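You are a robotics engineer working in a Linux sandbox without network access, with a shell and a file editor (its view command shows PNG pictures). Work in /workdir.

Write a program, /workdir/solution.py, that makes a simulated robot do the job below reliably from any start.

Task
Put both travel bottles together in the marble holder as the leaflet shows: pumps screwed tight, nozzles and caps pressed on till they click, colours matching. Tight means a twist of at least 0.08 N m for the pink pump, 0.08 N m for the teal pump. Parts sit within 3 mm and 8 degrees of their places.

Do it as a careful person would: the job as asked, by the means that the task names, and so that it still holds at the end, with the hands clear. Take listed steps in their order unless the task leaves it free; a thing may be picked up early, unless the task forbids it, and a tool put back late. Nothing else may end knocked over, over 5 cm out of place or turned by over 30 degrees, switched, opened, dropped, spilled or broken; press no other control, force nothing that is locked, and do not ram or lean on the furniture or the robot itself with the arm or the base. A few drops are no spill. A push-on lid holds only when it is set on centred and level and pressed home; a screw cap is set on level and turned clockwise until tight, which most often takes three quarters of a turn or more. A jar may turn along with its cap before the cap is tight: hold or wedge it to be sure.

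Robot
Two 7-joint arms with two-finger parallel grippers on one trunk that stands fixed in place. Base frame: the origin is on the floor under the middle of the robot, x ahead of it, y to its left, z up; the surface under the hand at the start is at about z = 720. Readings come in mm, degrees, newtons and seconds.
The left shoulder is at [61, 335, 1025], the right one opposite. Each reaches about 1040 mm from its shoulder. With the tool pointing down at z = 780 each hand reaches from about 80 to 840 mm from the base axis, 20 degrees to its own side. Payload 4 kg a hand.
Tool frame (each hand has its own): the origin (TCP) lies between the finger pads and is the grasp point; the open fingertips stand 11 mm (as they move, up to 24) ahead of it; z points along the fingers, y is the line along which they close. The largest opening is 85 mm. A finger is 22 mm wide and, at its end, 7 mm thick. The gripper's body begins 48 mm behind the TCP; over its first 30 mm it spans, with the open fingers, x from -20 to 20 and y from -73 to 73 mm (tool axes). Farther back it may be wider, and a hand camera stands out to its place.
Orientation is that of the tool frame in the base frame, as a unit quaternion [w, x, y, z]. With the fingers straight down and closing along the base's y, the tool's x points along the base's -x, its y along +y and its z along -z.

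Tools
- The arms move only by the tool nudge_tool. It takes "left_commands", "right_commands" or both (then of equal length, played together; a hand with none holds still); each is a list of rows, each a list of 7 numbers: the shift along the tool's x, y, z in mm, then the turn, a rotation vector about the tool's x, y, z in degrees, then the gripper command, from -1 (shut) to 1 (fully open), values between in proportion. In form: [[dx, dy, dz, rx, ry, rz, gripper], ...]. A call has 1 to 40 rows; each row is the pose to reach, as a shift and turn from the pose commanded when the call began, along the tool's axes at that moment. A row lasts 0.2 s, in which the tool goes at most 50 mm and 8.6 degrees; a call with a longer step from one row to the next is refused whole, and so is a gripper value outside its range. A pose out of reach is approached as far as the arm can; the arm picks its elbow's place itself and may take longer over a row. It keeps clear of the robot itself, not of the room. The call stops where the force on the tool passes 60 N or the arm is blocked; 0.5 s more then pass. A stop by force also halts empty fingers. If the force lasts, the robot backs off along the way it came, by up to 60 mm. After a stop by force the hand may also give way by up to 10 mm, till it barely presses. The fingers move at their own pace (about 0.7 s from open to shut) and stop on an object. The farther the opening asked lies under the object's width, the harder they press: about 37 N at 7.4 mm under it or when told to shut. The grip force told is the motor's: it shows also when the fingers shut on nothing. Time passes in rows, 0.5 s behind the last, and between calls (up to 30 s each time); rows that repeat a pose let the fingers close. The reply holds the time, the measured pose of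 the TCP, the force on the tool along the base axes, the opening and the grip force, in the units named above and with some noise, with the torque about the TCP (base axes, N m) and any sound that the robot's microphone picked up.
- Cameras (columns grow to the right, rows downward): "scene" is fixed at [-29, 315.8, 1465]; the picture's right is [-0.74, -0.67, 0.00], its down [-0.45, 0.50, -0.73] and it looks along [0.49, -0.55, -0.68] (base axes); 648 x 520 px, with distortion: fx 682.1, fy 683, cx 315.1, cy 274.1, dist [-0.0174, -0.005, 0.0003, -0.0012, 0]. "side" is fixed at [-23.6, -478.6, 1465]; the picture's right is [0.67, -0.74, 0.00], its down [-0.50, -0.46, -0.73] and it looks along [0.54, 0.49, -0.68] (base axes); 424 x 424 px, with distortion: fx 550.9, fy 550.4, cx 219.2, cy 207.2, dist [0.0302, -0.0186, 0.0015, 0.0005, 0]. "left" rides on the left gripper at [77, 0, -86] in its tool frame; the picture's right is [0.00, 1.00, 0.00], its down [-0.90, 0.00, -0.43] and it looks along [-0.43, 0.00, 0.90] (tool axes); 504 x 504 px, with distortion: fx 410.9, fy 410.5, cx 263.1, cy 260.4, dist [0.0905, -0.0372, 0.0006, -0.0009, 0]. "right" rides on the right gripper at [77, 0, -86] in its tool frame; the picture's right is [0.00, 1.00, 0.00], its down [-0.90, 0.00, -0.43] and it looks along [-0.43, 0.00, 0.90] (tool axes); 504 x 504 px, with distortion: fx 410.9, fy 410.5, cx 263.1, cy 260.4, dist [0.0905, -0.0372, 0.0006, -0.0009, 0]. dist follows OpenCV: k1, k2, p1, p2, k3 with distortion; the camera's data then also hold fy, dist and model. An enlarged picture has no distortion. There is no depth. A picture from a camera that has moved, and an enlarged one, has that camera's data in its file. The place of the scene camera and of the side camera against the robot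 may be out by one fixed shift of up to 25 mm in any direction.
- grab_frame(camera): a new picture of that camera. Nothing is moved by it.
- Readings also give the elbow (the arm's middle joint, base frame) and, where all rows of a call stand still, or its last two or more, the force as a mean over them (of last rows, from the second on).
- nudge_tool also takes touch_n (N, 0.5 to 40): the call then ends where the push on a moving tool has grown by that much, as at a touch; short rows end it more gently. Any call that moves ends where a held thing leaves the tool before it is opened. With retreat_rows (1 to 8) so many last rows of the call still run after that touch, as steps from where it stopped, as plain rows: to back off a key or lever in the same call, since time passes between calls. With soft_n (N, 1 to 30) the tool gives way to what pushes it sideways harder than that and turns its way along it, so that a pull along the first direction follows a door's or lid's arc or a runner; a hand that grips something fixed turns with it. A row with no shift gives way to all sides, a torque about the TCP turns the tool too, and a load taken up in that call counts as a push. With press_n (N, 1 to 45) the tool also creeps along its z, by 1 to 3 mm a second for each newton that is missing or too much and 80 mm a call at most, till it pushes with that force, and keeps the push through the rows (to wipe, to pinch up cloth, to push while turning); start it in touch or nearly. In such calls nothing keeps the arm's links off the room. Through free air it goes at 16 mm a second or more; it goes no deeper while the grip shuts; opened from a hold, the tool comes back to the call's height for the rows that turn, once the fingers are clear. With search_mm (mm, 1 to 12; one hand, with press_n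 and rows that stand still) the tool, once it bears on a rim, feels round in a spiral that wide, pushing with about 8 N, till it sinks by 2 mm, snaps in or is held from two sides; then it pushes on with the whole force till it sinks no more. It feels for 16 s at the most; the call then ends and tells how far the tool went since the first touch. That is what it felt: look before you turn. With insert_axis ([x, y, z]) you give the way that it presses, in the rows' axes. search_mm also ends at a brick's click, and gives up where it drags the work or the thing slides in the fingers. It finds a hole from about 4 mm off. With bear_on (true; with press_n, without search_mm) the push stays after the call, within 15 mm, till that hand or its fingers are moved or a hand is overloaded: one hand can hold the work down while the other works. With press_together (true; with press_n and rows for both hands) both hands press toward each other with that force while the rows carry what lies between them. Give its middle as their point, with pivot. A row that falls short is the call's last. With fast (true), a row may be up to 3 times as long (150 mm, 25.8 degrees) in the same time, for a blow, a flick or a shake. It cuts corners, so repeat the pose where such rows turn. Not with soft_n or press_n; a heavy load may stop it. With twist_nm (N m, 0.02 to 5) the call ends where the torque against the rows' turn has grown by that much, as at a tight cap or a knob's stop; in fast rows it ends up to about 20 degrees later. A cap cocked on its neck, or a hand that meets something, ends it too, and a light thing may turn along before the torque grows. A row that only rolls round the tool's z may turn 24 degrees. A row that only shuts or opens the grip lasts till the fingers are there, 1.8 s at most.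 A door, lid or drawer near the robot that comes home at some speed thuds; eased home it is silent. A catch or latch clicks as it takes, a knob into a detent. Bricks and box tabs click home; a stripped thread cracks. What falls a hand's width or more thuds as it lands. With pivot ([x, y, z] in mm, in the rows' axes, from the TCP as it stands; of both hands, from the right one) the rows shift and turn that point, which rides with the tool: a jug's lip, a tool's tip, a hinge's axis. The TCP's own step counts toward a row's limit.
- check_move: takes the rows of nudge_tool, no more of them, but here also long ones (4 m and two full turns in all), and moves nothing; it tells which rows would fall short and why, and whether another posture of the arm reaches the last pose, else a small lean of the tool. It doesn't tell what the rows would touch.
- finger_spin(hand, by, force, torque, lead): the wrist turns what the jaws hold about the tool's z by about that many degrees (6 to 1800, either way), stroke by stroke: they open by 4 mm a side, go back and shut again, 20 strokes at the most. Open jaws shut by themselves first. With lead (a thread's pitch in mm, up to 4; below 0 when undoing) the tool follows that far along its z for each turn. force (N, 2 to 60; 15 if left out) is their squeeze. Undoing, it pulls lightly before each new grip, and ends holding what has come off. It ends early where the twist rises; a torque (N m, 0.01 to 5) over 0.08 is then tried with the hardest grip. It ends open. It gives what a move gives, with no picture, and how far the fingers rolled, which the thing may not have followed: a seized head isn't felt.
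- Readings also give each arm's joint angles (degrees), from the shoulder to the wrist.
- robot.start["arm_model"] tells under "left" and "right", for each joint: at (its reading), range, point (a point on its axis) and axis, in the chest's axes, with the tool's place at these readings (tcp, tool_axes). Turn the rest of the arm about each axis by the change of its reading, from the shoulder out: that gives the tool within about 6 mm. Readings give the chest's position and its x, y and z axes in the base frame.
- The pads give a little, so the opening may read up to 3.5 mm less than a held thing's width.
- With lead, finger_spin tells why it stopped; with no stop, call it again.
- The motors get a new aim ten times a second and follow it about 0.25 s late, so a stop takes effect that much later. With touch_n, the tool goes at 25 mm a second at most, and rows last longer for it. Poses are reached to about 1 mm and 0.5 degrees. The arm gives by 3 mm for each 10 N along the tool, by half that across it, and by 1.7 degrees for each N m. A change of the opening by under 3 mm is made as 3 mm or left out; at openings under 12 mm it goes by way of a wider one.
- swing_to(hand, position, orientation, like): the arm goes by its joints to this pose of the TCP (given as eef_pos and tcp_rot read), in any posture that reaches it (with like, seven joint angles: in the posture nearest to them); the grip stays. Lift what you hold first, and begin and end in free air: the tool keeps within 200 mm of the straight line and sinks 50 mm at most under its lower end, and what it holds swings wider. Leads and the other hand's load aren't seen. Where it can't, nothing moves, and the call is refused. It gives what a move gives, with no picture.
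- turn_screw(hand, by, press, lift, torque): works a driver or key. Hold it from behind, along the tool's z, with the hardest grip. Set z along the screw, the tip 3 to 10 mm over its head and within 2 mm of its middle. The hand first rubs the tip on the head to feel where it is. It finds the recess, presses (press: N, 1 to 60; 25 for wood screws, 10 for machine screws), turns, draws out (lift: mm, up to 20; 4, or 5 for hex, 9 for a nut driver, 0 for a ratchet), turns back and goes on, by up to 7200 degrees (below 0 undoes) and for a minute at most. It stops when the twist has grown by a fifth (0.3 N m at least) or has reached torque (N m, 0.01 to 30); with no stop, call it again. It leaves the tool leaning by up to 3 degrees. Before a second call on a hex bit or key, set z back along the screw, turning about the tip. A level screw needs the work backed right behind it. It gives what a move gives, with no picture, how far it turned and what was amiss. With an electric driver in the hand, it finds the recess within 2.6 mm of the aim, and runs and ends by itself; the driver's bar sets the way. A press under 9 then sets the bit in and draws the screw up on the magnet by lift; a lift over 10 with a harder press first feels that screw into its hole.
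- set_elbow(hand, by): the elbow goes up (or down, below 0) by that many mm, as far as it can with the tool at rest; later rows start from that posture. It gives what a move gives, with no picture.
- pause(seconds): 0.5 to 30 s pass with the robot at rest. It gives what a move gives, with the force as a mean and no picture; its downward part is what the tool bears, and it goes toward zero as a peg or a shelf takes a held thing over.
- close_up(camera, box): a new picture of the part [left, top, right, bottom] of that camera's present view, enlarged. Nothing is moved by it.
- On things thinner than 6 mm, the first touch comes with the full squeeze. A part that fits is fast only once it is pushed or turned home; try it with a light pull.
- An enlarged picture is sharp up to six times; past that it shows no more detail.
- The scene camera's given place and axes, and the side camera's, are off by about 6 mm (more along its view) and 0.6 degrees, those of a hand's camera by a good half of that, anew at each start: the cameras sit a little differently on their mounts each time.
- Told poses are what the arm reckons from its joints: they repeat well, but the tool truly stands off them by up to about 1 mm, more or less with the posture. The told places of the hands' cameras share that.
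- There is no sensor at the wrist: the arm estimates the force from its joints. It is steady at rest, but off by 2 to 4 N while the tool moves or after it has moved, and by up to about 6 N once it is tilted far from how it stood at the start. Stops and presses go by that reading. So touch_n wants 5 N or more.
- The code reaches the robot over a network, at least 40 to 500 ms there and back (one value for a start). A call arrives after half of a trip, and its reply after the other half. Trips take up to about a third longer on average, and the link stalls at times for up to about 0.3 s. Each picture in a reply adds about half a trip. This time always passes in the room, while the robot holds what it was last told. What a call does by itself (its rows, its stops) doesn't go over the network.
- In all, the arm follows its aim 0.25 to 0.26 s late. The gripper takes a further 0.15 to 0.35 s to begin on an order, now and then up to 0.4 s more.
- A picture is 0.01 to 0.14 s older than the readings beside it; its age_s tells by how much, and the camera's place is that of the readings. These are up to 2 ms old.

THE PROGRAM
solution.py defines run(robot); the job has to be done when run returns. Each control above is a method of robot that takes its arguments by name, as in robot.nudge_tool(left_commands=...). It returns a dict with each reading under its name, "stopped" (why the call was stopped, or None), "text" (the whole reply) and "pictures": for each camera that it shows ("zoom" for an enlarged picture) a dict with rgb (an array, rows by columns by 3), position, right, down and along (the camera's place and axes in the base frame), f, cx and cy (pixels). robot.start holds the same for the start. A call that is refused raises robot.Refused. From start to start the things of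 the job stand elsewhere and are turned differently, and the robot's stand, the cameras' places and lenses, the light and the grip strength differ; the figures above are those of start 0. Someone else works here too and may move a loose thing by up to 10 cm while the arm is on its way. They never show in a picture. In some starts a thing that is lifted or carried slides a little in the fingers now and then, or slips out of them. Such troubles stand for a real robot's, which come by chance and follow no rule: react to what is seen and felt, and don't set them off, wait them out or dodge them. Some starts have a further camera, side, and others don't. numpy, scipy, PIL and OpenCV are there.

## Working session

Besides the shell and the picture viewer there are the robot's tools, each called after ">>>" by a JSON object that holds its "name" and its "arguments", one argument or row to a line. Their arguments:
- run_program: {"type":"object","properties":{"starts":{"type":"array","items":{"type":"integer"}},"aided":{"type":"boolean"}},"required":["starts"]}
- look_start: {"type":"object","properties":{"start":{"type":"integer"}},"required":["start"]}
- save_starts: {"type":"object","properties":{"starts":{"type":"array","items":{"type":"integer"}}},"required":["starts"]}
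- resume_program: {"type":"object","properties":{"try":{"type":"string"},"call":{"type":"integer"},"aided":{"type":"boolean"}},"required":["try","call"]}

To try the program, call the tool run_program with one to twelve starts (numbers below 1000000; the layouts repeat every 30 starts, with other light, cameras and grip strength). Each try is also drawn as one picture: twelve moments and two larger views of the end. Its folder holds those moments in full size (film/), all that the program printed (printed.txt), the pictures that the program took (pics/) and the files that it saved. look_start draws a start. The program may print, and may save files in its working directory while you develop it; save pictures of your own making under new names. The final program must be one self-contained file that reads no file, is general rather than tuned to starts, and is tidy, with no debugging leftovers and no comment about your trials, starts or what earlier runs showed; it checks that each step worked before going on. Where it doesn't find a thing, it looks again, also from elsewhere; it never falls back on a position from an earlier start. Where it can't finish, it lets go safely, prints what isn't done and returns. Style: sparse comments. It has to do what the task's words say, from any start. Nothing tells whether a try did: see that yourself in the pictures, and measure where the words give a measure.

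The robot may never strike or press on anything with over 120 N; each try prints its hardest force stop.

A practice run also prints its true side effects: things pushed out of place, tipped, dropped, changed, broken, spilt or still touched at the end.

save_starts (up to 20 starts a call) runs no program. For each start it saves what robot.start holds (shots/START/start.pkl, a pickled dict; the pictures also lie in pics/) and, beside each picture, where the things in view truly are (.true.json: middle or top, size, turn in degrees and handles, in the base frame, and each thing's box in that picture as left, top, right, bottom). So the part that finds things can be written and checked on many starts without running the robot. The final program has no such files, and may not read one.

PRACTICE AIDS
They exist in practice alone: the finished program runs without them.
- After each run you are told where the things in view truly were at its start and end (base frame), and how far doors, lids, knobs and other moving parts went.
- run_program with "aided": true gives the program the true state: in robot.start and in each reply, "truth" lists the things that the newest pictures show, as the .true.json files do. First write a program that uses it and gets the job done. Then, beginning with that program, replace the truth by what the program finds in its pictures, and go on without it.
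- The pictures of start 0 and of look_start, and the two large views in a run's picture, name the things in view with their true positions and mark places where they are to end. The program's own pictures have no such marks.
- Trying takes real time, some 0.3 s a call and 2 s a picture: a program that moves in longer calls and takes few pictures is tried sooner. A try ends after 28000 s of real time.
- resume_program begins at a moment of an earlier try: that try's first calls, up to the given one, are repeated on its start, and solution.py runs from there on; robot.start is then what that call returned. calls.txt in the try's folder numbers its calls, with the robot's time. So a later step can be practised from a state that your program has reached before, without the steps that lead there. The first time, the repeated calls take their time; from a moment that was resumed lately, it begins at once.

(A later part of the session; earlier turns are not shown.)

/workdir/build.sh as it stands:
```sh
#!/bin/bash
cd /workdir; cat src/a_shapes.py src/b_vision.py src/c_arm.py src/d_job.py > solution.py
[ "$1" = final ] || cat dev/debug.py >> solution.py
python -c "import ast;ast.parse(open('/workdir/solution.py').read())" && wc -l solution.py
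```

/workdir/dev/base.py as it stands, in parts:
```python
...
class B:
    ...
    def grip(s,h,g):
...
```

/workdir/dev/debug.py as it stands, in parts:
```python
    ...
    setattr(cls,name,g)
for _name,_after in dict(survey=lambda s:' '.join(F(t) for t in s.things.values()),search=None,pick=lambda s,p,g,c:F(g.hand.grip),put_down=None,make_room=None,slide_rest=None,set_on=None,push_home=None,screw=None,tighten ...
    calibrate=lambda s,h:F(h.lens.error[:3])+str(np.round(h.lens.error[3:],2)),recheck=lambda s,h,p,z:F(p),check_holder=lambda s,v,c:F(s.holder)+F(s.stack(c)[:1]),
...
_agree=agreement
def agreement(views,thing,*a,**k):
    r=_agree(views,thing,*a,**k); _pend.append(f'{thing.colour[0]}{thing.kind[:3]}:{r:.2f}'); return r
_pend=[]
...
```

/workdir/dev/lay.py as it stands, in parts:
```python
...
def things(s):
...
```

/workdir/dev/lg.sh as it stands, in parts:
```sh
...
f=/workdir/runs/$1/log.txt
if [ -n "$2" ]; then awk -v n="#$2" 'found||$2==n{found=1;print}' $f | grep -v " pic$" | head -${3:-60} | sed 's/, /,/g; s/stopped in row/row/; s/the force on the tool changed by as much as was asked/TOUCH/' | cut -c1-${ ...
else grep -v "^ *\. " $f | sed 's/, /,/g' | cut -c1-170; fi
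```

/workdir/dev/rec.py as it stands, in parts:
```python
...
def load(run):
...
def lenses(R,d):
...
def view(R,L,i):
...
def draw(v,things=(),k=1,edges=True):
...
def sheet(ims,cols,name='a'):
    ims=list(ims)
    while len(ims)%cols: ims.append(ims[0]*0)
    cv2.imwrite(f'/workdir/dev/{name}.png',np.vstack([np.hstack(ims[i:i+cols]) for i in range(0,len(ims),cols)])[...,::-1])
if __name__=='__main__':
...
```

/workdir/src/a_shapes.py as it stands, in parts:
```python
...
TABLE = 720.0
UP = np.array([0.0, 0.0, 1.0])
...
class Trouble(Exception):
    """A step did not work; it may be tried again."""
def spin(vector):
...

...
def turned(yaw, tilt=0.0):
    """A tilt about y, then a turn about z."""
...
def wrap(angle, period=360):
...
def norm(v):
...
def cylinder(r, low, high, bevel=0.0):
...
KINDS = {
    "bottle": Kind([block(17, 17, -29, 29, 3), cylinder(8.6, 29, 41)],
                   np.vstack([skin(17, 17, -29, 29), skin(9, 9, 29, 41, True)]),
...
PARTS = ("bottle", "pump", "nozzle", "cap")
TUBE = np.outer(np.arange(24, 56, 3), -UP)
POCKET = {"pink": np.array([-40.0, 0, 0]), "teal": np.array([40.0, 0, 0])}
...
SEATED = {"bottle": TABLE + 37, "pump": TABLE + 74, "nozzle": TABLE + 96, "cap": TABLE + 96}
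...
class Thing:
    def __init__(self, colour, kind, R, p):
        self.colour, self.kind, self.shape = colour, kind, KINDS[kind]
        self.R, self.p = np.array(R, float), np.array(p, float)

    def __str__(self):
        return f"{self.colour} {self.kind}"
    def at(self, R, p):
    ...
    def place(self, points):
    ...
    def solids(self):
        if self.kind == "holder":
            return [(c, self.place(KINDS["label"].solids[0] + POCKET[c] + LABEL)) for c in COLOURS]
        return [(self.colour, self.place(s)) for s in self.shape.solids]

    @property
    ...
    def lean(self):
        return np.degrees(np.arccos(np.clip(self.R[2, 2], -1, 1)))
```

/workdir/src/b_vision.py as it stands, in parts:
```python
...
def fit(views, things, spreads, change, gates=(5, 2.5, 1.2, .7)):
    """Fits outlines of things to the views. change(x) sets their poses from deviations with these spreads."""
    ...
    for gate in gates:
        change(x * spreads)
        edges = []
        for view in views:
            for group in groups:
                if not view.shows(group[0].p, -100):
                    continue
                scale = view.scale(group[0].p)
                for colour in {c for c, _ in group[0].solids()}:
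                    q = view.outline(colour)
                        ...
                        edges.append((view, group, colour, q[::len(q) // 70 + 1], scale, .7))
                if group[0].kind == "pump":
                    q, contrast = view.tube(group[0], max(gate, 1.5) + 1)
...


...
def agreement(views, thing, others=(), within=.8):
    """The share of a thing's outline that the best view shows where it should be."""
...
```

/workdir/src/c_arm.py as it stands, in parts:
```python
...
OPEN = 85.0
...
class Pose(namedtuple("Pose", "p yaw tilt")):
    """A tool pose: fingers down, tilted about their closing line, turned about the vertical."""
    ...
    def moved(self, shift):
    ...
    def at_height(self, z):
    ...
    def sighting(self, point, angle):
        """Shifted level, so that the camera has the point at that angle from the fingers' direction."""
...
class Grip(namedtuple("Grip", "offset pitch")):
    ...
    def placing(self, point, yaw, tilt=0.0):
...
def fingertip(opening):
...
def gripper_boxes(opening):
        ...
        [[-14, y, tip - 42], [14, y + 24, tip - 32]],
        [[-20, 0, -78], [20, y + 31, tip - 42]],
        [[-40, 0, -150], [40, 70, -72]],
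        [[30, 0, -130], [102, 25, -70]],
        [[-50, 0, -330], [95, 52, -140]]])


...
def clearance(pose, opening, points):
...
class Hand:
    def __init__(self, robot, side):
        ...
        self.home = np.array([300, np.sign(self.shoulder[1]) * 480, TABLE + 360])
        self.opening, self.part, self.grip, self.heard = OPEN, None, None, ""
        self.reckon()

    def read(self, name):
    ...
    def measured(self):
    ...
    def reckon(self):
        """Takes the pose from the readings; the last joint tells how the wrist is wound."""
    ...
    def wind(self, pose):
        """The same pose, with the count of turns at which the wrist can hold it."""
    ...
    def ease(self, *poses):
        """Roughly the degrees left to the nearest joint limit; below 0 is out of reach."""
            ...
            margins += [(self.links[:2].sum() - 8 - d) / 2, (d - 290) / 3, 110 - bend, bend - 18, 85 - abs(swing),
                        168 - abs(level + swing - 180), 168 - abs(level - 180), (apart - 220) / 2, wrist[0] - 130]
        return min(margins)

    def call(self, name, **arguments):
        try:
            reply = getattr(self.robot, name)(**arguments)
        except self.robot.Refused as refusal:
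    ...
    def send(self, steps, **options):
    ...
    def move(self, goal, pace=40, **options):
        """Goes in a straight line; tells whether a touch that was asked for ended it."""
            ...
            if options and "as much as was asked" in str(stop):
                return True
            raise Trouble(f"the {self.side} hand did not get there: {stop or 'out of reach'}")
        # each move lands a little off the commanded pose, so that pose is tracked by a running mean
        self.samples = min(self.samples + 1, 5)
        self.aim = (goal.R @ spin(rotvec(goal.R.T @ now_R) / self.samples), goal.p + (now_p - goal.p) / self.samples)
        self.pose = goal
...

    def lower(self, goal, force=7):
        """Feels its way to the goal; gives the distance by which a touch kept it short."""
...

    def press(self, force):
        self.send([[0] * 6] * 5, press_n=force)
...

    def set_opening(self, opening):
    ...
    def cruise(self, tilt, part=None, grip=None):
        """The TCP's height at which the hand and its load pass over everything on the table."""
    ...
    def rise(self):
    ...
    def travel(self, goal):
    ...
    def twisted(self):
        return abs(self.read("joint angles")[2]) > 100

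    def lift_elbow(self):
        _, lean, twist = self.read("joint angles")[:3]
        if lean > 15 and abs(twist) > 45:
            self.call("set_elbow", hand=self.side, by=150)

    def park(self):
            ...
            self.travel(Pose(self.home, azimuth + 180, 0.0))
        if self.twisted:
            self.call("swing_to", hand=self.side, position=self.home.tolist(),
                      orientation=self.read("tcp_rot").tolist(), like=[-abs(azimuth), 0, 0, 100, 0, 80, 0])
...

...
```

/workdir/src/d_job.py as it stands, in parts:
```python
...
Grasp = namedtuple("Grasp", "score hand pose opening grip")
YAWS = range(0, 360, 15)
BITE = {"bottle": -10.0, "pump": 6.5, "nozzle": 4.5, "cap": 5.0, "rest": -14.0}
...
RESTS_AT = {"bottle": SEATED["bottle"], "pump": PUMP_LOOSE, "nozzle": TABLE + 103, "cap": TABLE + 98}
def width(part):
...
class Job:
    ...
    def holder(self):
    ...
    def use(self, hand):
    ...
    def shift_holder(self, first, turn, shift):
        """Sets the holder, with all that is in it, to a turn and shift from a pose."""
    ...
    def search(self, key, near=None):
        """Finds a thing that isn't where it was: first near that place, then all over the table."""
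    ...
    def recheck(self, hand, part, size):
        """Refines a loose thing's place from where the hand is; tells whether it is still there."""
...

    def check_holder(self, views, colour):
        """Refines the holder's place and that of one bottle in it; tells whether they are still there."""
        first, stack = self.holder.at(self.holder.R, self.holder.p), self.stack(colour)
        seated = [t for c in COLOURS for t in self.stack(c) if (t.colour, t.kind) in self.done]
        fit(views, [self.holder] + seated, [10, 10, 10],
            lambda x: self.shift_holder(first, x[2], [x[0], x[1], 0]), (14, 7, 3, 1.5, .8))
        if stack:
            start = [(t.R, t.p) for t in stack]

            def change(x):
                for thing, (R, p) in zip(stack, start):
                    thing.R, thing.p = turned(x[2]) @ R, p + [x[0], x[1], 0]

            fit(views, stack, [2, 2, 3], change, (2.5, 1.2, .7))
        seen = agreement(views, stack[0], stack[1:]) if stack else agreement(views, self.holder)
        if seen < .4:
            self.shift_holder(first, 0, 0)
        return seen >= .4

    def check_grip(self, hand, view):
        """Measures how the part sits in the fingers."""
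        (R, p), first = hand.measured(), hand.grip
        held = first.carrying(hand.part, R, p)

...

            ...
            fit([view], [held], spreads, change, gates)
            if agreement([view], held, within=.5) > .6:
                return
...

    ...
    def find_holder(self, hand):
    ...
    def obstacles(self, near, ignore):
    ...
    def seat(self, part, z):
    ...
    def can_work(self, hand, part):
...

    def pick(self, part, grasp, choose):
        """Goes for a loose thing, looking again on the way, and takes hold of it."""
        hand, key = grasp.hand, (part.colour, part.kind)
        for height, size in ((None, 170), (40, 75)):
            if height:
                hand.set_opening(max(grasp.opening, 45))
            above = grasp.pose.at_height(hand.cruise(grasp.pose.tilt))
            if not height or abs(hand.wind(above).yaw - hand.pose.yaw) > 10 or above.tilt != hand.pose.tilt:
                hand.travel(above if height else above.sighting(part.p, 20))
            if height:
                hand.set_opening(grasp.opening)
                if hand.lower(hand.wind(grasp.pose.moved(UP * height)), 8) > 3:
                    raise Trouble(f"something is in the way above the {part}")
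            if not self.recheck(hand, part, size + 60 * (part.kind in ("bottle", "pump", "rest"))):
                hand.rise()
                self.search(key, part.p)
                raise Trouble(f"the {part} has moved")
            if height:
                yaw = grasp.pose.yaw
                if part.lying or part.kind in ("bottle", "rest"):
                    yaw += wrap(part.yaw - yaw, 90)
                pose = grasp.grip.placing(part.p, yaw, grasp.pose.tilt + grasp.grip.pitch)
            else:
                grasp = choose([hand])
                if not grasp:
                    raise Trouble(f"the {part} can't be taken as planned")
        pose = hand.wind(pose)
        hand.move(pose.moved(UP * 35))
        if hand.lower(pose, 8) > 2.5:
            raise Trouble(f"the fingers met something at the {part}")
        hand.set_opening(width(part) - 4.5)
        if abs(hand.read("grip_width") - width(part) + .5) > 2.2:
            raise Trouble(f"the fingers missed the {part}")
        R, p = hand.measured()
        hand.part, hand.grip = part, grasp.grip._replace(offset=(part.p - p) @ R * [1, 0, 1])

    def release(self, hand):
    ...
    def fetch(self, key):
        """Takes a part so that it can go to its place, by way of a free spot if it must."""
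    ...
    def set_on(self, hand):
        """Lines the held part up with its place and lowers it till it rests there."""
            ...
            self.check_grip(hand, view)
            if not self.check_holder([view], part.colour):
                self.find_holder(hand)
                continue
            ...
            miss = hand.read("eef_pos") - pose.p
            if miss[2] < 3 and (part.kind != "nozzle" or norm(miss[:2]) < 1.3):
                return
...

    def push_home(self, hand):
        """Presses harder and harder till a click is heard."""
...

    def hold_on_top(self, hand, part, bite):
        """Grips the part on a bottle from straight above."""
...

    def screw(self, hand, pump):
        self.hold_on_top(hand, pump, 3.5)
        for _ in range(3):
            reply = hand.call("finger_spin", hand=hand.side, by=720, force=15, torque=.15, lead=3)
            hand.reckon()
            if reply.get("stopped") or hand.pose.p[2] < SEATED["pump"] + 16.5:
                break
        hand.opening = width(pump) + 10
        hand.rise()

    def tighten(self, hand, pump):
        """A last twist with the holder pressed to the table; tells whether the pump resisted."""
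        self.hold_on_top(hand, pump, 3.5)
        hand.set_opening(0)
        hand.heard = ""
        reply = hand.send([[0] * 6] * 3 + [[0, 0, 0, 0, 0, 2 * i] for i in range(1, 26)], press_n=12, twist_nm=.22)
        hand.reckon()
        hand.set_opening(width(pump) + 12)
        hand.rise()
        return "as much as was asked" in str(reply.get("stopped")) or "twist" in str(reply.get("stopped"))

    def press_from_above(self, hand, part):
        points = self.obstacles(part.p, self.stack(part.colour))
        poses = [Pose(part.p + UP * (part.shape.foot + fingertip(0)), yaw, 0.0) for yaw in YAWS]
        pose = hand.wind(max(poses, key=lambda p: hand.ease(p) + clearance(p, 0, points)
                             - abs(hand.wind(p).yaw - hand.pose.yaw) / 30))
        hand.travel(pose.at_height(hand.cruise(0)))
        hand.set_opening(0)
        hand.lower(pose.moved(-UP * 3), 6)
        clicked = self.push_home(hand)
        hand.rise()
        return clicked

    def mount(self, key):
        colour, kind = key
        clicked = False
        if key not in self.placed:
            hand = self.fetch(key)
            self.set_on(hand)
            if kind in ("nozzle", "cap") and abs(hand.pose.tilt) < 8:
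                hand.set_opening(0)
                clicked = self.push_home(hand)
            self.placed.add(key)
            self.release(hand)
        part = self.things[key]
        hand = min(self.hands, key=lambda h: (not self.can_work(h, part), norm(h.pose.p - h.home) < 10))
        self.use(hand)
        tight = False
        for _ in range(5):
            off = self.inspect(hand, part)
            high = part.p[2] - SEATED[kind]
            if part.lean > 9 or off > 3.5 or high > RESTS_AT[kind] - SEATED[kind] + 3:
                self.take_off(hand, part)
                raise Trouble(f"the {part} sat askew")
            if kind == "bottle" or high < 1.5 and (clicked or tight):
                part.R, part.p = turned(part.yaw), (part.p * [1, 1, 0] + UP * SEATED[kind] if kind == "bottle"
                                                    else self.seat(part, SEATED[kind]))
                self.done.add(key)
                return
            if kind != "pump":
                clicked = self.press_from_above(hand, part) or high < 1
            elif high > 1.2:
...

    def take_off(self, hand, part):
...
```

```bash
cd /workdir && grep -n "left the tool; " runs/016_start7/log.txt | grep "\. #" | cut -c1-60; grep -B9 -A3 "!! .*left the tool" runs/016_start7/log.txt | sed 's/, /,/g; s/stopped in row/row/; s/the force on the tool changed by as much as was asked/TOUCH/' | cut -c1-170 | grep -v "update\|recheck"; grep -B4 "!! .*out of reach" runs/016_start7/log.txt | grep -v "^--" | sed 's/, /,/g' | cut -c1-250 | head -12
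```

```text
124:  . #92  r  140.9 [328.9, -100.0, 877.2] F [-0.6, -1.1, 
156:  . #111  r  172.7 [387.7, -36.9, 904.3] F [0.1, -1.6, 2
697:  . #514  l  837.0 [519.6, 210.3, 832.1] F [-1.2, 0.6, 1
   . #88 pic
   -> True <teal bottle [328.1,-100.7,749.0] y72 l0.0> | agree tbot:0.98
  . #89  r  135.2 [327.3,-100.6,817.0] F [-0.2,-1.5,1.1] Mz 0.12 w 48.0 J [22,30,-25,122,24,33,98] 
  . #90  r {'touch_n': 8} 137.9 [328.0,-100.7,782.0] F [-1.3,-2.4,2.2] Mz 0.12 w 48.0 J [25,35,-21,123,28,26,95] 
  . #91  r  139.3 [327.9,-100.7,782.1] F [-1.2,-2.3,2.3] Mz 0.12 w 33.1 J [25,35,-21,123,28,26,95] 
  ->  Grip([-0.2,-0.0,33.1],0.0)
 set_on right
  . #92  r  140.9 [328.9,-100.0,877.2] F [-0.6,-1.1,1.4] Mz 0.05 w 29.2 J [17,23,-30,117,17,44,104] {'stopped': 'row 6 (right hand): the held thing left the tool; the com
  !! the right hand did not get there: row 6 (right hand): the held thing left the tool; the commanded pose is now the measured one
recover
 search [teal,bottle] [328.9,-100.0,720.0]
  . #93  r  142.4 [328.5,-100.3,877.7] F [-1.1,-0.6,0.8] Mz 0.01 w 85.2 J [17,23,-30,117,17,44,104] 
--
   . #106 pic
   -> True <teal bottle [328.1,-99.9,749.0] y73 l0.0> | agree tbot:0.96
  . #107  r  164.4 [328.5,-99.7,817.6] F [-0.6,-1.4,3.0] Mz 0.16 w 48.4 J [46,27,7,122,-7,31,-141] 
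  . #108  r {'touch_n': 8} 167.4 [327.4,-99.8,782.1] F [-0.1,-0.4,3.3] Mz 0.03 w 48.4 J [45,32,6,124,-8,24,-140] 
  . #109  r  168.8 [327.5,-99.9,782.3] F [0.0,-0.9,2.8] Mz 0.15 w 33.1 J [45,32,6,124,-8,24,-140] 
  ->  Grip([-0.2,-0.0,33.3],0.0)
 set_on right
  . #110  r  171.1 [328.0,-100.2,904.6] F [-0.7,0.5,0.4] Mz 0.09 w 33.1 J [49,17,11,116,-4,48,-143] 
  . #111  r  172.7 [387.7,-36.9,904.3] F [0.1,-1.6,2.1] Mz 0.13 w 30.0 J [45,27,5,100,-2,54,-122] {'stopped': 'row 6 (right hand): the held thing left the tool; the comma
  !! the right hand did not get there: row 6 (right hand): the held thing left the tool; the commanded pose is now the measured one
recover
 search [teal,bottle] [387.7,-36.9,720.0]
  . #112  r  174.5 [387.8,-36.8,904.0] F [0.3,-1.1,2.1] Mz 0.14 w 84.8 J [45,27,5,100,-2,54,-123] 
--
   . #510 pic
   -> True <teal pump [514.1,200.6,733.4] y59 l90.0> | agree tpum:0.77
  . #511  l  831.2 [519.8,210.4,781.8] F [-0.6,1.5,1.3] Mz 0.39 w 40.8 J [140,-101,79,79,59,91,79] 
  . #512  l {'touch_n': 8} 834.0 [519.6,209.9,746.9] F [-0.7,1.2,1.4] Mz 0.32 w 40.8 J [140,-104,81,79,61,90,81] 
  . #513  l  835.6 [519.5,210.0,747.0] F [-0.9,1.1,1.4] Mz 0.31 w 26.4 J [140,-104,81,79,61,89,82] 
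  ->  Grip([-1.9,-0.0,17.3],45.0)
 set_on left
  . #514  l  837.0 [519.6,210.3,832.1] F [-1.2,0.6,1.5] Mz 0.25 w 22.8 J [140,-97,77,79,54,92,77] {'stopped': 'row 6 (left hand): the held thing left the tool; the comman
  !! the left hand did not get there: row 6 (left hand): the held thing left the tool; the commanded pose is now the measured one
recover
 . #515  l  838.0 [519.6,210.2,831.8] F [-1.0,0.3,1.1] Mz 0.25 w 30.8 J [140,-97,77,79,54,92,77] 
 . #516  l  839.2 [519.6,210.1,866.2] F [-0.2,0.5,-0.2] Mz 0.31 w 30.8 J [141,-94,76,79,52,94,75] 
  ->  Grip([-1.4,-0.0,17.3],55.0)
 set_on left
  . #478  l  763.9 [547.6,192.3,870.1] F [0.0,1.1,0.9] Mz 0.06 w 26.8 J [134,-76,92,97,51,62,48] 
  . #479  l  767.1 [468.9,92.1,889.2] F [-1.6,-0.6,0.4] Mz 0.05 w 26.8 J [175,-64,93,95,70,95,27] {'left hand out of reach,approached as far as the arm can': 'row 11 (row 11: joint 1 at its end (1 is at the shoulder); short by 14.0 mm and 6.0 degrees
  !! the left hand did not get there: out of reach
  ->  Grip([-1.6,-0.0,17.4],45.0)
 set_on left
  . #496  l  800.6 [518.9,211.1,869.1] F [-1.2,0.9,0.6] Mz 0.17 w 26.4 J [141,-94,74,79,53,94,73] 
  . #497  l  803.6 [461.9,93.0,895.4] F [-1.4,0.4,0.6] Mz 0.03 w 26.4 J [176,-63,91,99,73,96,38] {'left hand out of reach,approached as far as the arm can': 'row 12 (row 12: joint 1 at its end (1 is at the shoulder); short by 17.0 mm and 8.0 degrees)
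  !! the left hand did not get there: out of reach
  ->  Grip([-1.6,-0.0,16.9],45.0)
 set_on left
```

```bash
cd /workdir && python - <<'E'
def sub(p,pairs):
    s=open(p).read()
    for a,b in pairs:
        assert s.count(a)==1,(p,s.count(a),a)
        s=s.replace(a,b)
    open(p,'w').write(s)
open('dev/ed.py','w').write('''def sub(p,pairs):
    p='/workdir/src/'+p if '/' not in p else p
    s=open(p).read()
    for a,b in pairs:
        assert s.count(a)==1,(p,s.count(a),a)
        s=s.replace(a,b)
    open(p,'w').write(s)
def method(p,name,new):
    import re
    p='/workdir/src/'+p; s=open(p).read()
    m=re.search(r'^( *)def '+name+r'\\(.*?(?=\\n\\n+(?:\\1)?[^\\s]|\\Z)',s,re.S|re.M)
    assert m and len(re.findall(r'def '+name+r'\\(',s))==1,name
    s=s[:m.start()]+new.strip('\\n')+s[m.end():]
    open(p,'w').write(s if s.endswith('\\n') else s+'\\n')
''')
E
python - <<'E'
import sys; sys.path.insert(0,'/workdir/dev')
from ed import *
sub('a_shapes.py',[
('cylinder(8.6, 29, 41)]','cylinder(8.6, 29, 41, 1.5)]'),
('''TUBE = np''','''FERRULE = cylinder(10, 8.35, 14.6)
TUBE = np'''),
('''        self.R, self.p = np.array(R, float), np.array(p, float)
''','''        self.R, self.p = np.array(R, float), np.array(p, float)
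        self.hidden_below = -np.inf
'''),
('''        return [(self.colour, self.place(s)) for s in self.shape.solids]
''','''        solids = [(self.colour, s) for s in self.shape.solids] + [("wood", FERRULE)] * (self.kind == "pump")
        return [(c, np.maximum(self.place(s), [-np.inf, -np.inf, self.hidden_below])) for c, s in solids]
'''),
])
sub('b_vision.py',[
('''                for colour in {c for c, _ in group[0].solids()}:''','''                for colour in {c for t in group for c, _ in t.solids()}:'''),
('''                if group[0].kind == "pump":''','''                if group[0].kind == "pump" and len(group) == 1:'''),
])
sub('c_arm.py',[
('''        [[-20, 0, -78], [20, y + 31, tip - 42]],
''','''        [[-20, 0, -78], [20, y + 31, tip - 42]],
        [[-15, 0, -78], [15, y * .7 + 42, tip - 54]],
        [[-15, 0, -78], [15, y * .4 + 55, tip - 65]],
        [[-15, 0, -78], [15, y * .2 + 64, -58]],
'''),
('''        self.opening, self.part, self.grip, self.heard = OPEN, None, None, ""
''','''        self.opening, self.part, self.grip, self.heard = OPEN, None, None, ""
        self.mishaps = []
'''),
('''wrist[0] - 130]
        return min(margins)
''','''wrist[0] - 130]
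            if any(norm(pose.p - m.p) < 40 and abs(wrap(pose.yaw - m.yaw)) < 20 and abs(pose.tilt - m.tilt) < 6
                   for m in self.mishaps):
                margins.append(.5)
        return min(margins)
'''),
('''                return True
            raise Trouble(f"the {self.side} hand did''','''                return True
            if "left the tool" in str(stop):
                raise Trouble(f"the {self.part} slipped out of the fingers")
            self.mishaps.append(goal)
            raise Trouble(f"the {self.side} hand did'''),
('''    def press(self, force):''','''    def reach(self, goal, what):
        if self.lower(self.wind(goal), 8) > 2.5:
            self.mishaps.append(goal)
            raise Trouble(f"the hand met something at the {what}")

    def press(self, force):'''),
('''        return abs(self.read("joint angles")[2]) > 100
''','''        _, lean, twist = self.read("joint angles")[:3]
        return lean < -25 or abs(twist) > 100
'''),
('''        if self.twisted:
            self.call("swing_to"''','''        if abs(self.read("joint angles")[2]) > 25 or self.twisted:
            self.call("swing_to"'''),
])
method('d_job.py','check_holder','''
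    def check_holder(self, views, colour):
        """Refines the holder's place and that of one bottle in it; tells whether they are still there."""
        first, stack = self.holder.at(self.holder.R, self.holder.p), self.stack(colour)
        contents = self.stack("pink") + self.stack("teal")
        before = [(t, t.R, t.p) for t in (self.holder, *contents)]
        for gates in (3, 1.5, .8), (14, 7, 3, 1.5, .8):
            fit(views, [self.holder] + contents, [10, 10, 10],
                lambda x: self.shift_holder(first, x[2], [x[0], x[1], 0]), gates)
            start = [(t.R, t.p) for t in stack]

            def change(x):
                for thing, (R, p) in zip(stack, start):
                    thing.R, thing.p = turned(x[2]) @ R, p + [x[0], x[1], 0]

            if stack:
                fit(views, stack, [2, 2, 3], change, (2.5, 1.2, .7))
            if (agreement(views, stack[0], stack[1:]) if stack else agreement(views, self.holder, contents)) > .5:
                return True
            for thing, thing.R, thing.p in before:
                pass
        return False
''')
method('d_job.py','inspect','''
    def side_views(self, hand, part):
        hand.set_opening(OPEN)
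        top, points = np.r_[part.p[:2], TABLE + 75], self.obstacles(part.p, ())
        options = []
        for yaw in YAWS:
            pose = Pose(UP * hand.cruise(0), yaw, 0.0).sighting(top, 40)
            poses = [pose.moved(pose.R[:, 1] * side) for side in (-25, 25)]
            options.append((min(hand.ease(*poses), 3 * min(clearance(p, OPEN, points) for p in poses) - 30)
                            - abs(wrap(yaw - self.holder.yaw + 90, 180)) / 6
                            - abs(hand.wind(pose).yaw - hand.pose.yaw) / 25, yaw, poses))
        views = []
        for pose in max(options)[2]:
            hand.travel(pose)
            views.append(hand.look(top - UP * 5, 130))
        return views

    def inspect(self, hand, part):
        """Measures the newest part in the holder; gives how far it is off its axis, or None if it isn't seen."""
        views, stack, results = self.side_views(hand, part), self.stack(part.colour), []
        for z in sorted({RESTS_AT[part.kind], SEATED[part.kind]}, key=lambda z: abs(z - part.p[2])):
            R = turned(part.yaw)
            part.R, part.p = R, self.seat(part, z)
            if not self.check_holder(views, part.colour):
                continue
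            R, p = part.R, part.p

            def change(x):
                part.R, part.p = spin([x[3], x[4], 0]) @ R, p + x[:3]

            if part is not stack[0]:
                fit(views, stack, [1.5, 1.5, 3, 3, 3], change, (3, 1.5, .7))
            seen = np.mean([agreement([v], part, stack[:-1], .6) for v in views])
            results.append((seen, z, norm((part.p - self.seat(part, z))[:2]), part.R, part.p))
            if seen > .75:
                break
        if results and max(results)[0] > .5:
            _, _, off, part.R, part.p = max(results)
            return off

    def confirm(self, hand, part):
        """Inspects a part, from another side if need be; looks for it elsewhere if it isn't there."""
        key = part.colour, part.kind
        for _ in range(2):
            off = self.inspect(hand, part)
            if off is not None:
                return off
            hand.mishaps.append(hand.pose)
            self.find_holder(hand)
        self.placed.discard(key)
        try:
            self.search(key, np.r_[part.p[:2], TABLE])
        except Trouble:
            self.placed.add(key)
            raise
        raise Trouble(f"the {part} was not in its place")
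''')
method('d_job.py','pick','''
    def pick(self, part, grasp, choose):
        """Goes for a loose thing, looking again on the way, and takes hold of it."""
        hand = grasp.hand

        def look(size):
            if not self.recheck(hand, part, size + 60 * (part.kind in ("bottle", "pump", "rest"))):
                hand.rise()
                self.search((part.colour, part.kind), part.p)
                raise Trouble(f"the {part} has moved")

        above = grasp.pose.at_height(hand.cruise(grasp.pose.tilt))
        hand.travel(max((above.sighting(part.p, 20), above), key=lambda p: min(hand.ease(p), 5)))
        look(170)
        grasp = choose([hand])
        if not grasp:
            raise Trouble(f"the {part} can't be taken as planned")
        hand.travel(grasp.pose.at_height(hand.cruise(grasp.pose.tilt)))
        hand.set_opening(grasp.opening)
        hand.reach(grasp.pose.moved(UP * 35), part)
        look(75)
        yaw = grasp.pose.yaw
        if part.lying or part.kind in ("bottle", "rest"):
            yaw += wrap(part.yaw - yaw, 90)
        pose = hand.wind(grasp.grip.placing(part.p, yaw, grasp.pose.tilt + grasp.grip.pitch))
        hand.move(pose.moved(UP * 33))
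        hand.reach(pose, part)
        hand.set_opening(width(part) - 4.5)
        if abs(hand.read("grip_width") - width(part) + .5) > 2.2:
            raise Trouble(f"the fingers missed the {part}")
        R, p = hand.measured()
        hand.part, hand.grip = part, grasp.grip._replace(offset=(part.p - p) @ R * [1, 0, 1])
        part.hidden_below = -np.inf
''')
method('d_job.py','hold_on_top','''
    def above(self, hand, part, point, opening):
        """The handiest pose with the fingers straight down at a point over a bottle."""
        points = self.obstacles(part.p, self.stack(part.colour))
        return hand.wind(max((Pose(point, yaw, 0.0) for yaw in YAWS), key=lambda p: hand.ease(p) +
                             clearance(p, opening, points) - abs(hand.wind(p).yaw - hand.pose.yaw) / 30))

    def hold_on_top(self, hand, part, bite):
        """Puts the open fingers round the part on a bottle."""
        pose = self.above(hand, part, part.p + UP * (fingertip(width(part)) - bite), width(part) + 14)
        hand.travel(pose.at_height(hand.cruise(0)))
        hand.set_opening(width(part) + 14)
        hand.reach(pose, part)
''')
method('d_job.py','screw','''
    def screw(self, hand, pump):
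        """Runs the pump down its thread and tightens it; tells whether it resisted enough."""
        self.hold_on_top(hand, pump, 3.5)
        seated = hand.pose.p[2] - pump.p[2] + SEATED["pump"]
        for _ in range(3):
            left = hand.pose.p[2] - seated
            if left < 1:
                break
            reply = hand.call("finger_spin", hand=hand.side, by=720 if left > 6.8 else 360, force=15,
                              torque=.15 if left > 3.5 else .08, lead=3)
            hand.reckon()
            hand.opening = width(pump) + 12
            if reply.get("stopped"):
                break
        tight = any(self.tighten(hand, pump) for _ in range(5))
        hand.rise()
        pump.p[2] = SEATED["pump"]
        return tight
''')
method('d_job.py','tighten','''
    def tighten(self, hand, pump):
        """One hard twist with the holder pressed to the table; the torque is read as it drops on letting go."""
        hand.move(self.above(hand, pump, hand.pose.p, width(pump) + 12))
        hand.set_opening(0)
        turns = [0, 0, 0, *range(3, 31, 3), 30, 30]
        hand.send([[0, 0, 0, 0, 0, turn] for turn in turns], press_n=13, twist_nm=.7)
        torque = hand.read("moment")[2]
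        hand.set_opening(width(pump) + 12)
        hand.reckon()
        return abs(torque - hand.read("moment")[2]) > TIGHT
''')
method('d_job.py','press_from_above','''
    def press_from_above(self, hand, part):
        pose = self.above(hand, part, part.p + UP * (part.shape.foot + fingertip(0)), 0)
        hand.travel(pose.at_height(hand.cruise(0) + 15))
        hand.set_opening(0)
        hand.lower(pose.moved(-UP * 3), 6)
        clicked = self.push_home(hand)
        hand.rise()
        return clicked
''')
method('d_job.py','mount','''
    def mount(self, key):
        kind, fast = key[1], False
        if key not in self.placed:
            hand = self.fetch(key)
            self.set_on(hand)
            if kind in ("nozzle", "cap") and abs(hand.pose.tilt) < 8:
                hand.set_opening(0)
                fast = self.push_home(hand)
            self.placed.add(key)
            self.release(hand)
        part = self.things[key]
        part.hidden_below = TABLE + 25
        hand = min(self.hands, key=lambda h: (not self.can_work(h, part), norm(h.pose.p - h.home) < 10))
        self.use(hand)
        for _ in range(4):
            off = self.confirm(hand, part)
            high = part.p[2] - SEATED[kind]
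            if part.lean > 9 or off > 3.5 or part.p[2] > RESTS_AT[kind] + 3:
                self.take_off(hand, part)
                raise Trouble(f"the {part} sat askew")
            if kind == "bottle" or fast and high < 1.5:
                part.R, part.p = turned(part.yaw), part.p if kind == "bottle" else self.seat(part, SEATED[kind])
                self.done.add(key)
                return
            fast = self.screw(hand, part) if kind == "pump" else self.press_from_above(hand, part) or high < 1
        raise Trouble(f"the {part} would not go home")
''')
sub('d_job.py',[
('''YAWS = range''','''TIGHT = .15
YAWS = range'''),
('''            if not self.check_holder([view], part.colour):
                self.find_holder(hand)''','''            stack = self.stack(part.colour)
            unmoved = stack and abs(hover.tilt) > 15 and agreement([view], stack[0], stack[1:], 1.2) > .6
            if not unmoved and not self.check_holder([view], part.colour):
                self.find_holder(hand)'''),
('''            if miss[2] < 3 and (part.kind != "nozzle" or norm(miss[:2]) < 1.3):''','''            if miss[2] < (9 if part.kind == "bottle" else 3):'''),
('''            if agreement([view], held, within=.5) > .6:''','''            if agreement([view], held, within=.5) > .5:'''),
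('''            for thing, thing.R, thing.p in before:
                pass
''','''            for thing, R, p in before:
                thing.R, thing.p = R, p
'''),
])
E
sed -i 's/screw=None,/screw=None,confirm=None,/' dev/debug.py; ./build.sh; grep -n "def \|^class" src/d_job.py | wc -l
cat > dev/t1.py <<'E'
exec(open('/workdir/dev/rec.py').read().split("if __name__")[0])
import time
def T(c,k,y,p,t=0): return Thing(c,k,turned(y,t),p)
ims=[]
def test(run,side,pics,things,colour):
    R,d=load(run); L=lenses(R,d)
    job=Job.__new__(Job); job.things={(t.colour,t.kind):t for t in things}; job.placed={k for k in job.things if k[1]!='holder'}; job.done=set()
    for t in things:
        if t.kind!='holder': t.hidden_below=745
    vs=[view(R,L,i) for i in pics]; job.side_views=lambda h,p:vs
    part=job.stack(colour)[-1]; t0=time.time()
    off=job.inspect(None,part)
    print(run,off,part.p.round(1),round(part.lean,1),job.stack(colour)[0].p.round(1),job.holder.p.round(1),round(job.holder.yaw),[round(agreement([v],t,[u for u in job.stack(colour) if u is not t],.6),2) for v in vs for t in job.stack(colour)],round(time.time()-t0,1))
    ims.append(draw(vs[0],things))
test('016_start3','right',(82,84),[T('marble','holder',178,[493.8,129.2,747.2]),T('pink','bottle',-1,[533.6,127.8,754.8])],'pink')
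S=lambda z:[T('marble','holder',-61,[580.4,25.9,747.2]),T('pink','bottle',29,[561,61,757]),T('teal','bottle',-62,[600,-9,757]),T('teal','pump',0,[600,-9,z])]
test('016_start6','right',(179,181),S(802),'teal')
test('016_start6','right',(190,192),S(794),'teal')
test('016_start6','right',(190,192),S(802),'teal')
test('016_start6','right',(179,181),S(794),'teal')
test('016_start7','left',(177,179),[T('marble','holder',142,[524,62,747.2]),T('teal','bottle',142,[491,87,757]),T('pink','bottle',-39,[554.3,36.7,757]),T('pink','pump',0,[554.3,35.8,801])],'pink')
sheet([cv2.resize(i,(504,504)) for i in ims],3)
E
python dev/t1.py
```

```text
1498 solution.py
56
016_start3 0.6560919072374716 [533.5 126.7 757. ] 0.0 [533.5 126.7 757. ] [493.4 128.9 747.2] 178 [np.float64(0.75), np.float64(0.93)] 0.1
016_start6 0.12791086935762205 [600.   -8.9 802. ] 1.5 [600.1  -8.8 757. ] [580.4  26.1 747.2] -61 [np.float64(0.67), np.float64(0.89), np.float64(0.5), np.float64(0.89)] 0.3
016_start6 0.7130263685079461 [597.8 -10.6 794.6] 1.9 [598.1 -10.  757. ] [580.3  26.  747.2] -64 [np.float64(0.73), np.float64(0.92), np.float64(0.65), np.float64(0.89)] 0.4
016_start6 0.3083688602694371 [597.9 -10.7 794.7] 1.5 [598.  -10.4 757. ] [579.7  26.4 747.2] -62 [np.float64(0.75), np.float64(0.9), np.float64(0.75), np.float64(0.9)] 0.3
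016_start6 0.1297413185956102 [600.   -8.9 802. ] 1.5 [600.1  -8.8 757. ] [580.4  26.1 747.2] -61 [np.float64(0.67), np.float64(0.89), np.float64(0.5), np.float64(0.89)] 0.5
016_start7 0.5279217755479266 [554.7  37.  801.5] 0.3 [554.3  36.6 757. ] [523.6  61.6 747.2] 143 [np.float64(0.93), np.float64(0.85), np.float64(0.7), np.float64(0.89)] 0.3
```

View /workdir/dev/a.png

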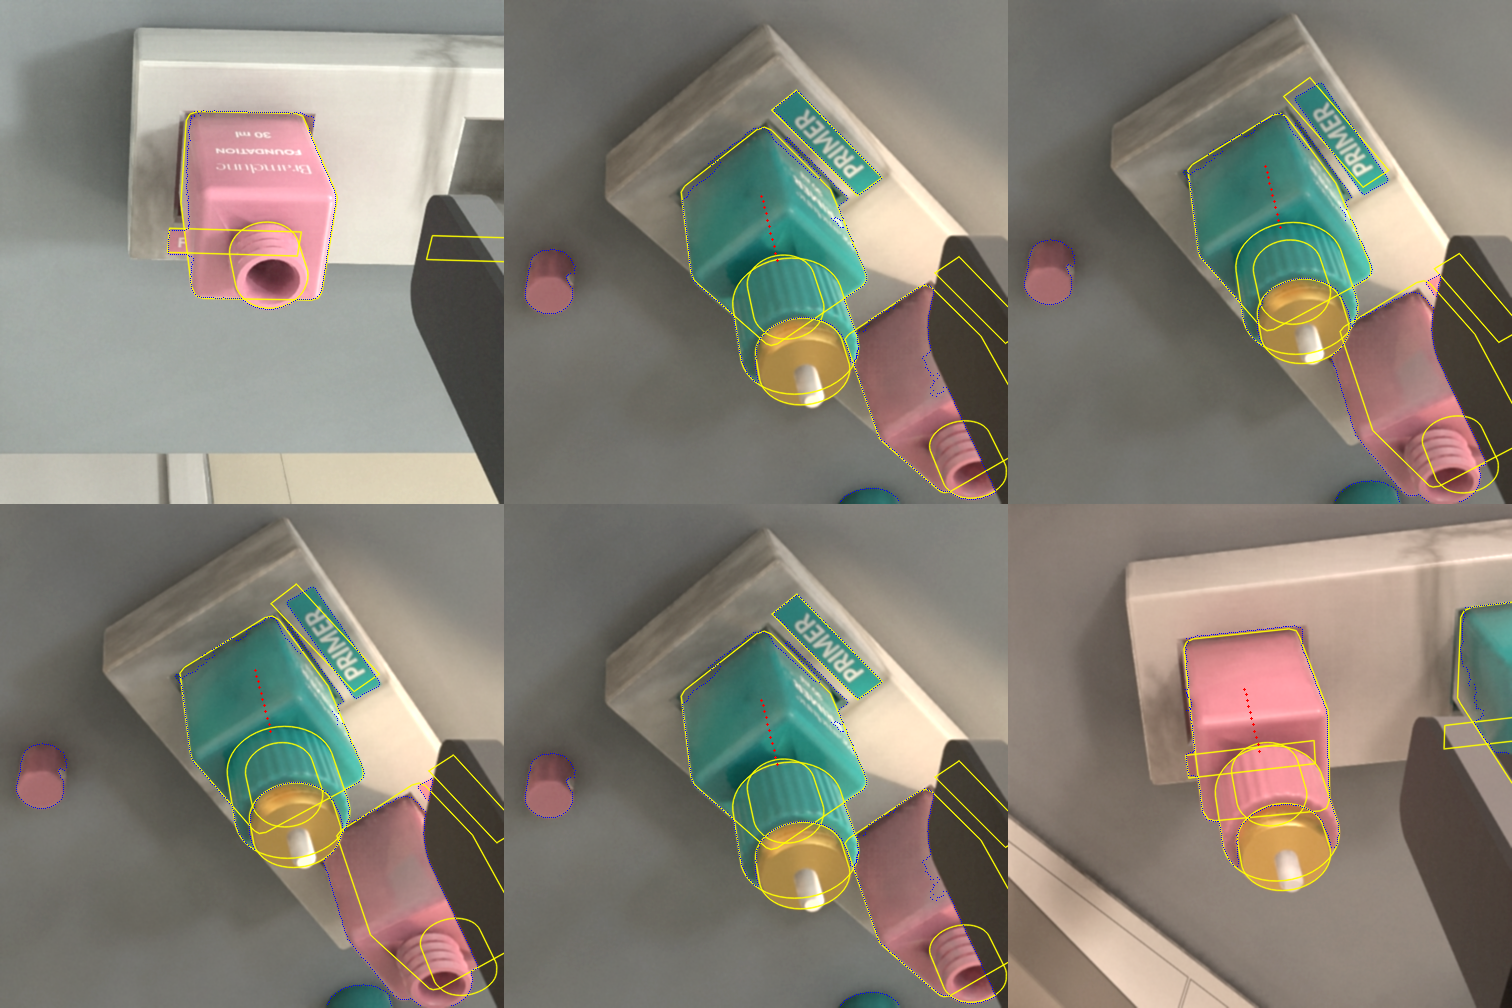

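```bash
cd /workdir && python - <<'E'
import sys; sys.path.insert(0,'/workdir/dev')
from ed import *
method('d_job.py','check_holder','''
    def check_holder(self, views, colour):
        """Refines the holder's place and that of one bottle in it; tells whether they are still there."""
        first, stack = self.holder.at(self.holder.R, self.holder.p), self.stack(colour)
        things = [self.holder] + self.stack("pink") + self.stack("teal")
        before, results = poses_of(things), []
        for turn, gates in (0, (3, 1.5, .8)), (0, (14, 7, 3, 1.5, .8)), (-8, (5, 3, 1.5, .8)):
            shift = (first.R - turned(turn) @ first.R) @ POCKET[colour]
            fit(views, things, [10, 10, 10], lambda x: self.shift_holder(first, turn + x[2], shift + [*x[:2], 0]), gates)
            start = poses_of(stack)

            def change(x):
                for thing, R, p in start:
                    thing.R, thing.p = turned(x[2]) @ R, p + [x[0], x[1], 0]

            if stack:
                fit(views, stack, [2, 2, 3], change, (2.5, 1.2, .7))
            seen = {t: agreement(views, t, [u for u in things[1:] if u is not t])
                    for t in things if t.kind in ("holder", "bottle")}
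            if seen[stack[0] if stack else self.holder] > .5:
                results.append((sum(seen.values()), poses_of(things)))
            restore(before)
        restore(max(results, key=lambda r: r[0])[1] if results else before)
        return bool(results)
''')
sub('a_shapes.py',[('''        return np.degrees(np.arccos(np.clip(self.R[2, 2], -1, 1)))
''','''        return np.degrees(np.arccos(np.clip(self.R[2, 2], -1, 1)))


def poses_of(things):
    return [(t, t.R, t.p) for t in things]


def restore(poses):
    for thing, R, p in poses:
        thing.R, thing.p = R, p
''')])
sub('d_job.py',[('''            R = turned(part.yaw)
            part.R, part.p = R, self.seat(part, z)''','''            part.R, part.p = turned(part.yaw), self.seat(part, z)''')])
E
sed -i 's/round(agreement(\[v\],t,\[u for u in job.stack(colour) if u is not t\],.6),2)/round(float(agreement([v],t,[u for u in job.stack(colour) if u is not t],.6)),2)/' dev/t1.py; python dev/t1.py; 
python - <<'E'
s=open('/workdir/dev/debug.py').read()
s=s.replace("""def agreement(views,thing,*a,**k):
    r=_agree(views,thing,*a,**k); _pend.append(f'{thing.colour[0]}{thing.kind[:3]}:{r:.2f}'); return r""","""def agreement(views,thing,*a,**k):
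    r=_agree(views,thing,*a,**k); _pend.append(f'{thing.colour[0]}{thing.kind[:3]}:{r:.2f}'.replace('0.','.')); return r""")
open('/workdir/dev/debug.py','w').write(s)
E
./build.sh
```

```text
016_start3 0.6560919072374716 [533.5 126.7 757. ] 0.0 [533.5 126.7 757. ] [493.4 128.9 747.2] 178 [0.75, 0.93] 0.4
016_start6 0.12791086934949483 [600.   -8.9 802. ] 1.5 [600.1  -8.8 757. ] [580.4  26.1 747.2] -61 [0.67, 0.89, 0.5, 0.89] 0.8
016_start6 0.680944164050735 [597.8 -10.6 794.6] 1.5 [598.1 -10.  757. ] [583.2  27.4 747.2] -68 [0.76, 0.9, 0.65, 0.88] 0.8
016_start6 0.32415131607856373 [597.8 -10.7 794.7] 1.6 [598.  -10.4 757. ] [583.1  27.6 747.2] -68 [0.75, 0.9, 0.75, 0.88] 0.8
016_start6 0.12974131859306376 [600.   -8.9 802. ] 1.5 [600.1  -8.8 757. ] [580.4  26.1 747.2] -61 [0.67, 0.89, 0.5, 0.89] 1.6
016_start7 0.5279217755479266 [554.7  37.  801.5] 0.3 [554.3  36.6 757. ] [523.6  61.6 747.2] 143 [0.93, 0.85, 0.7, 0.89] 0.9
1508 solution.py
```

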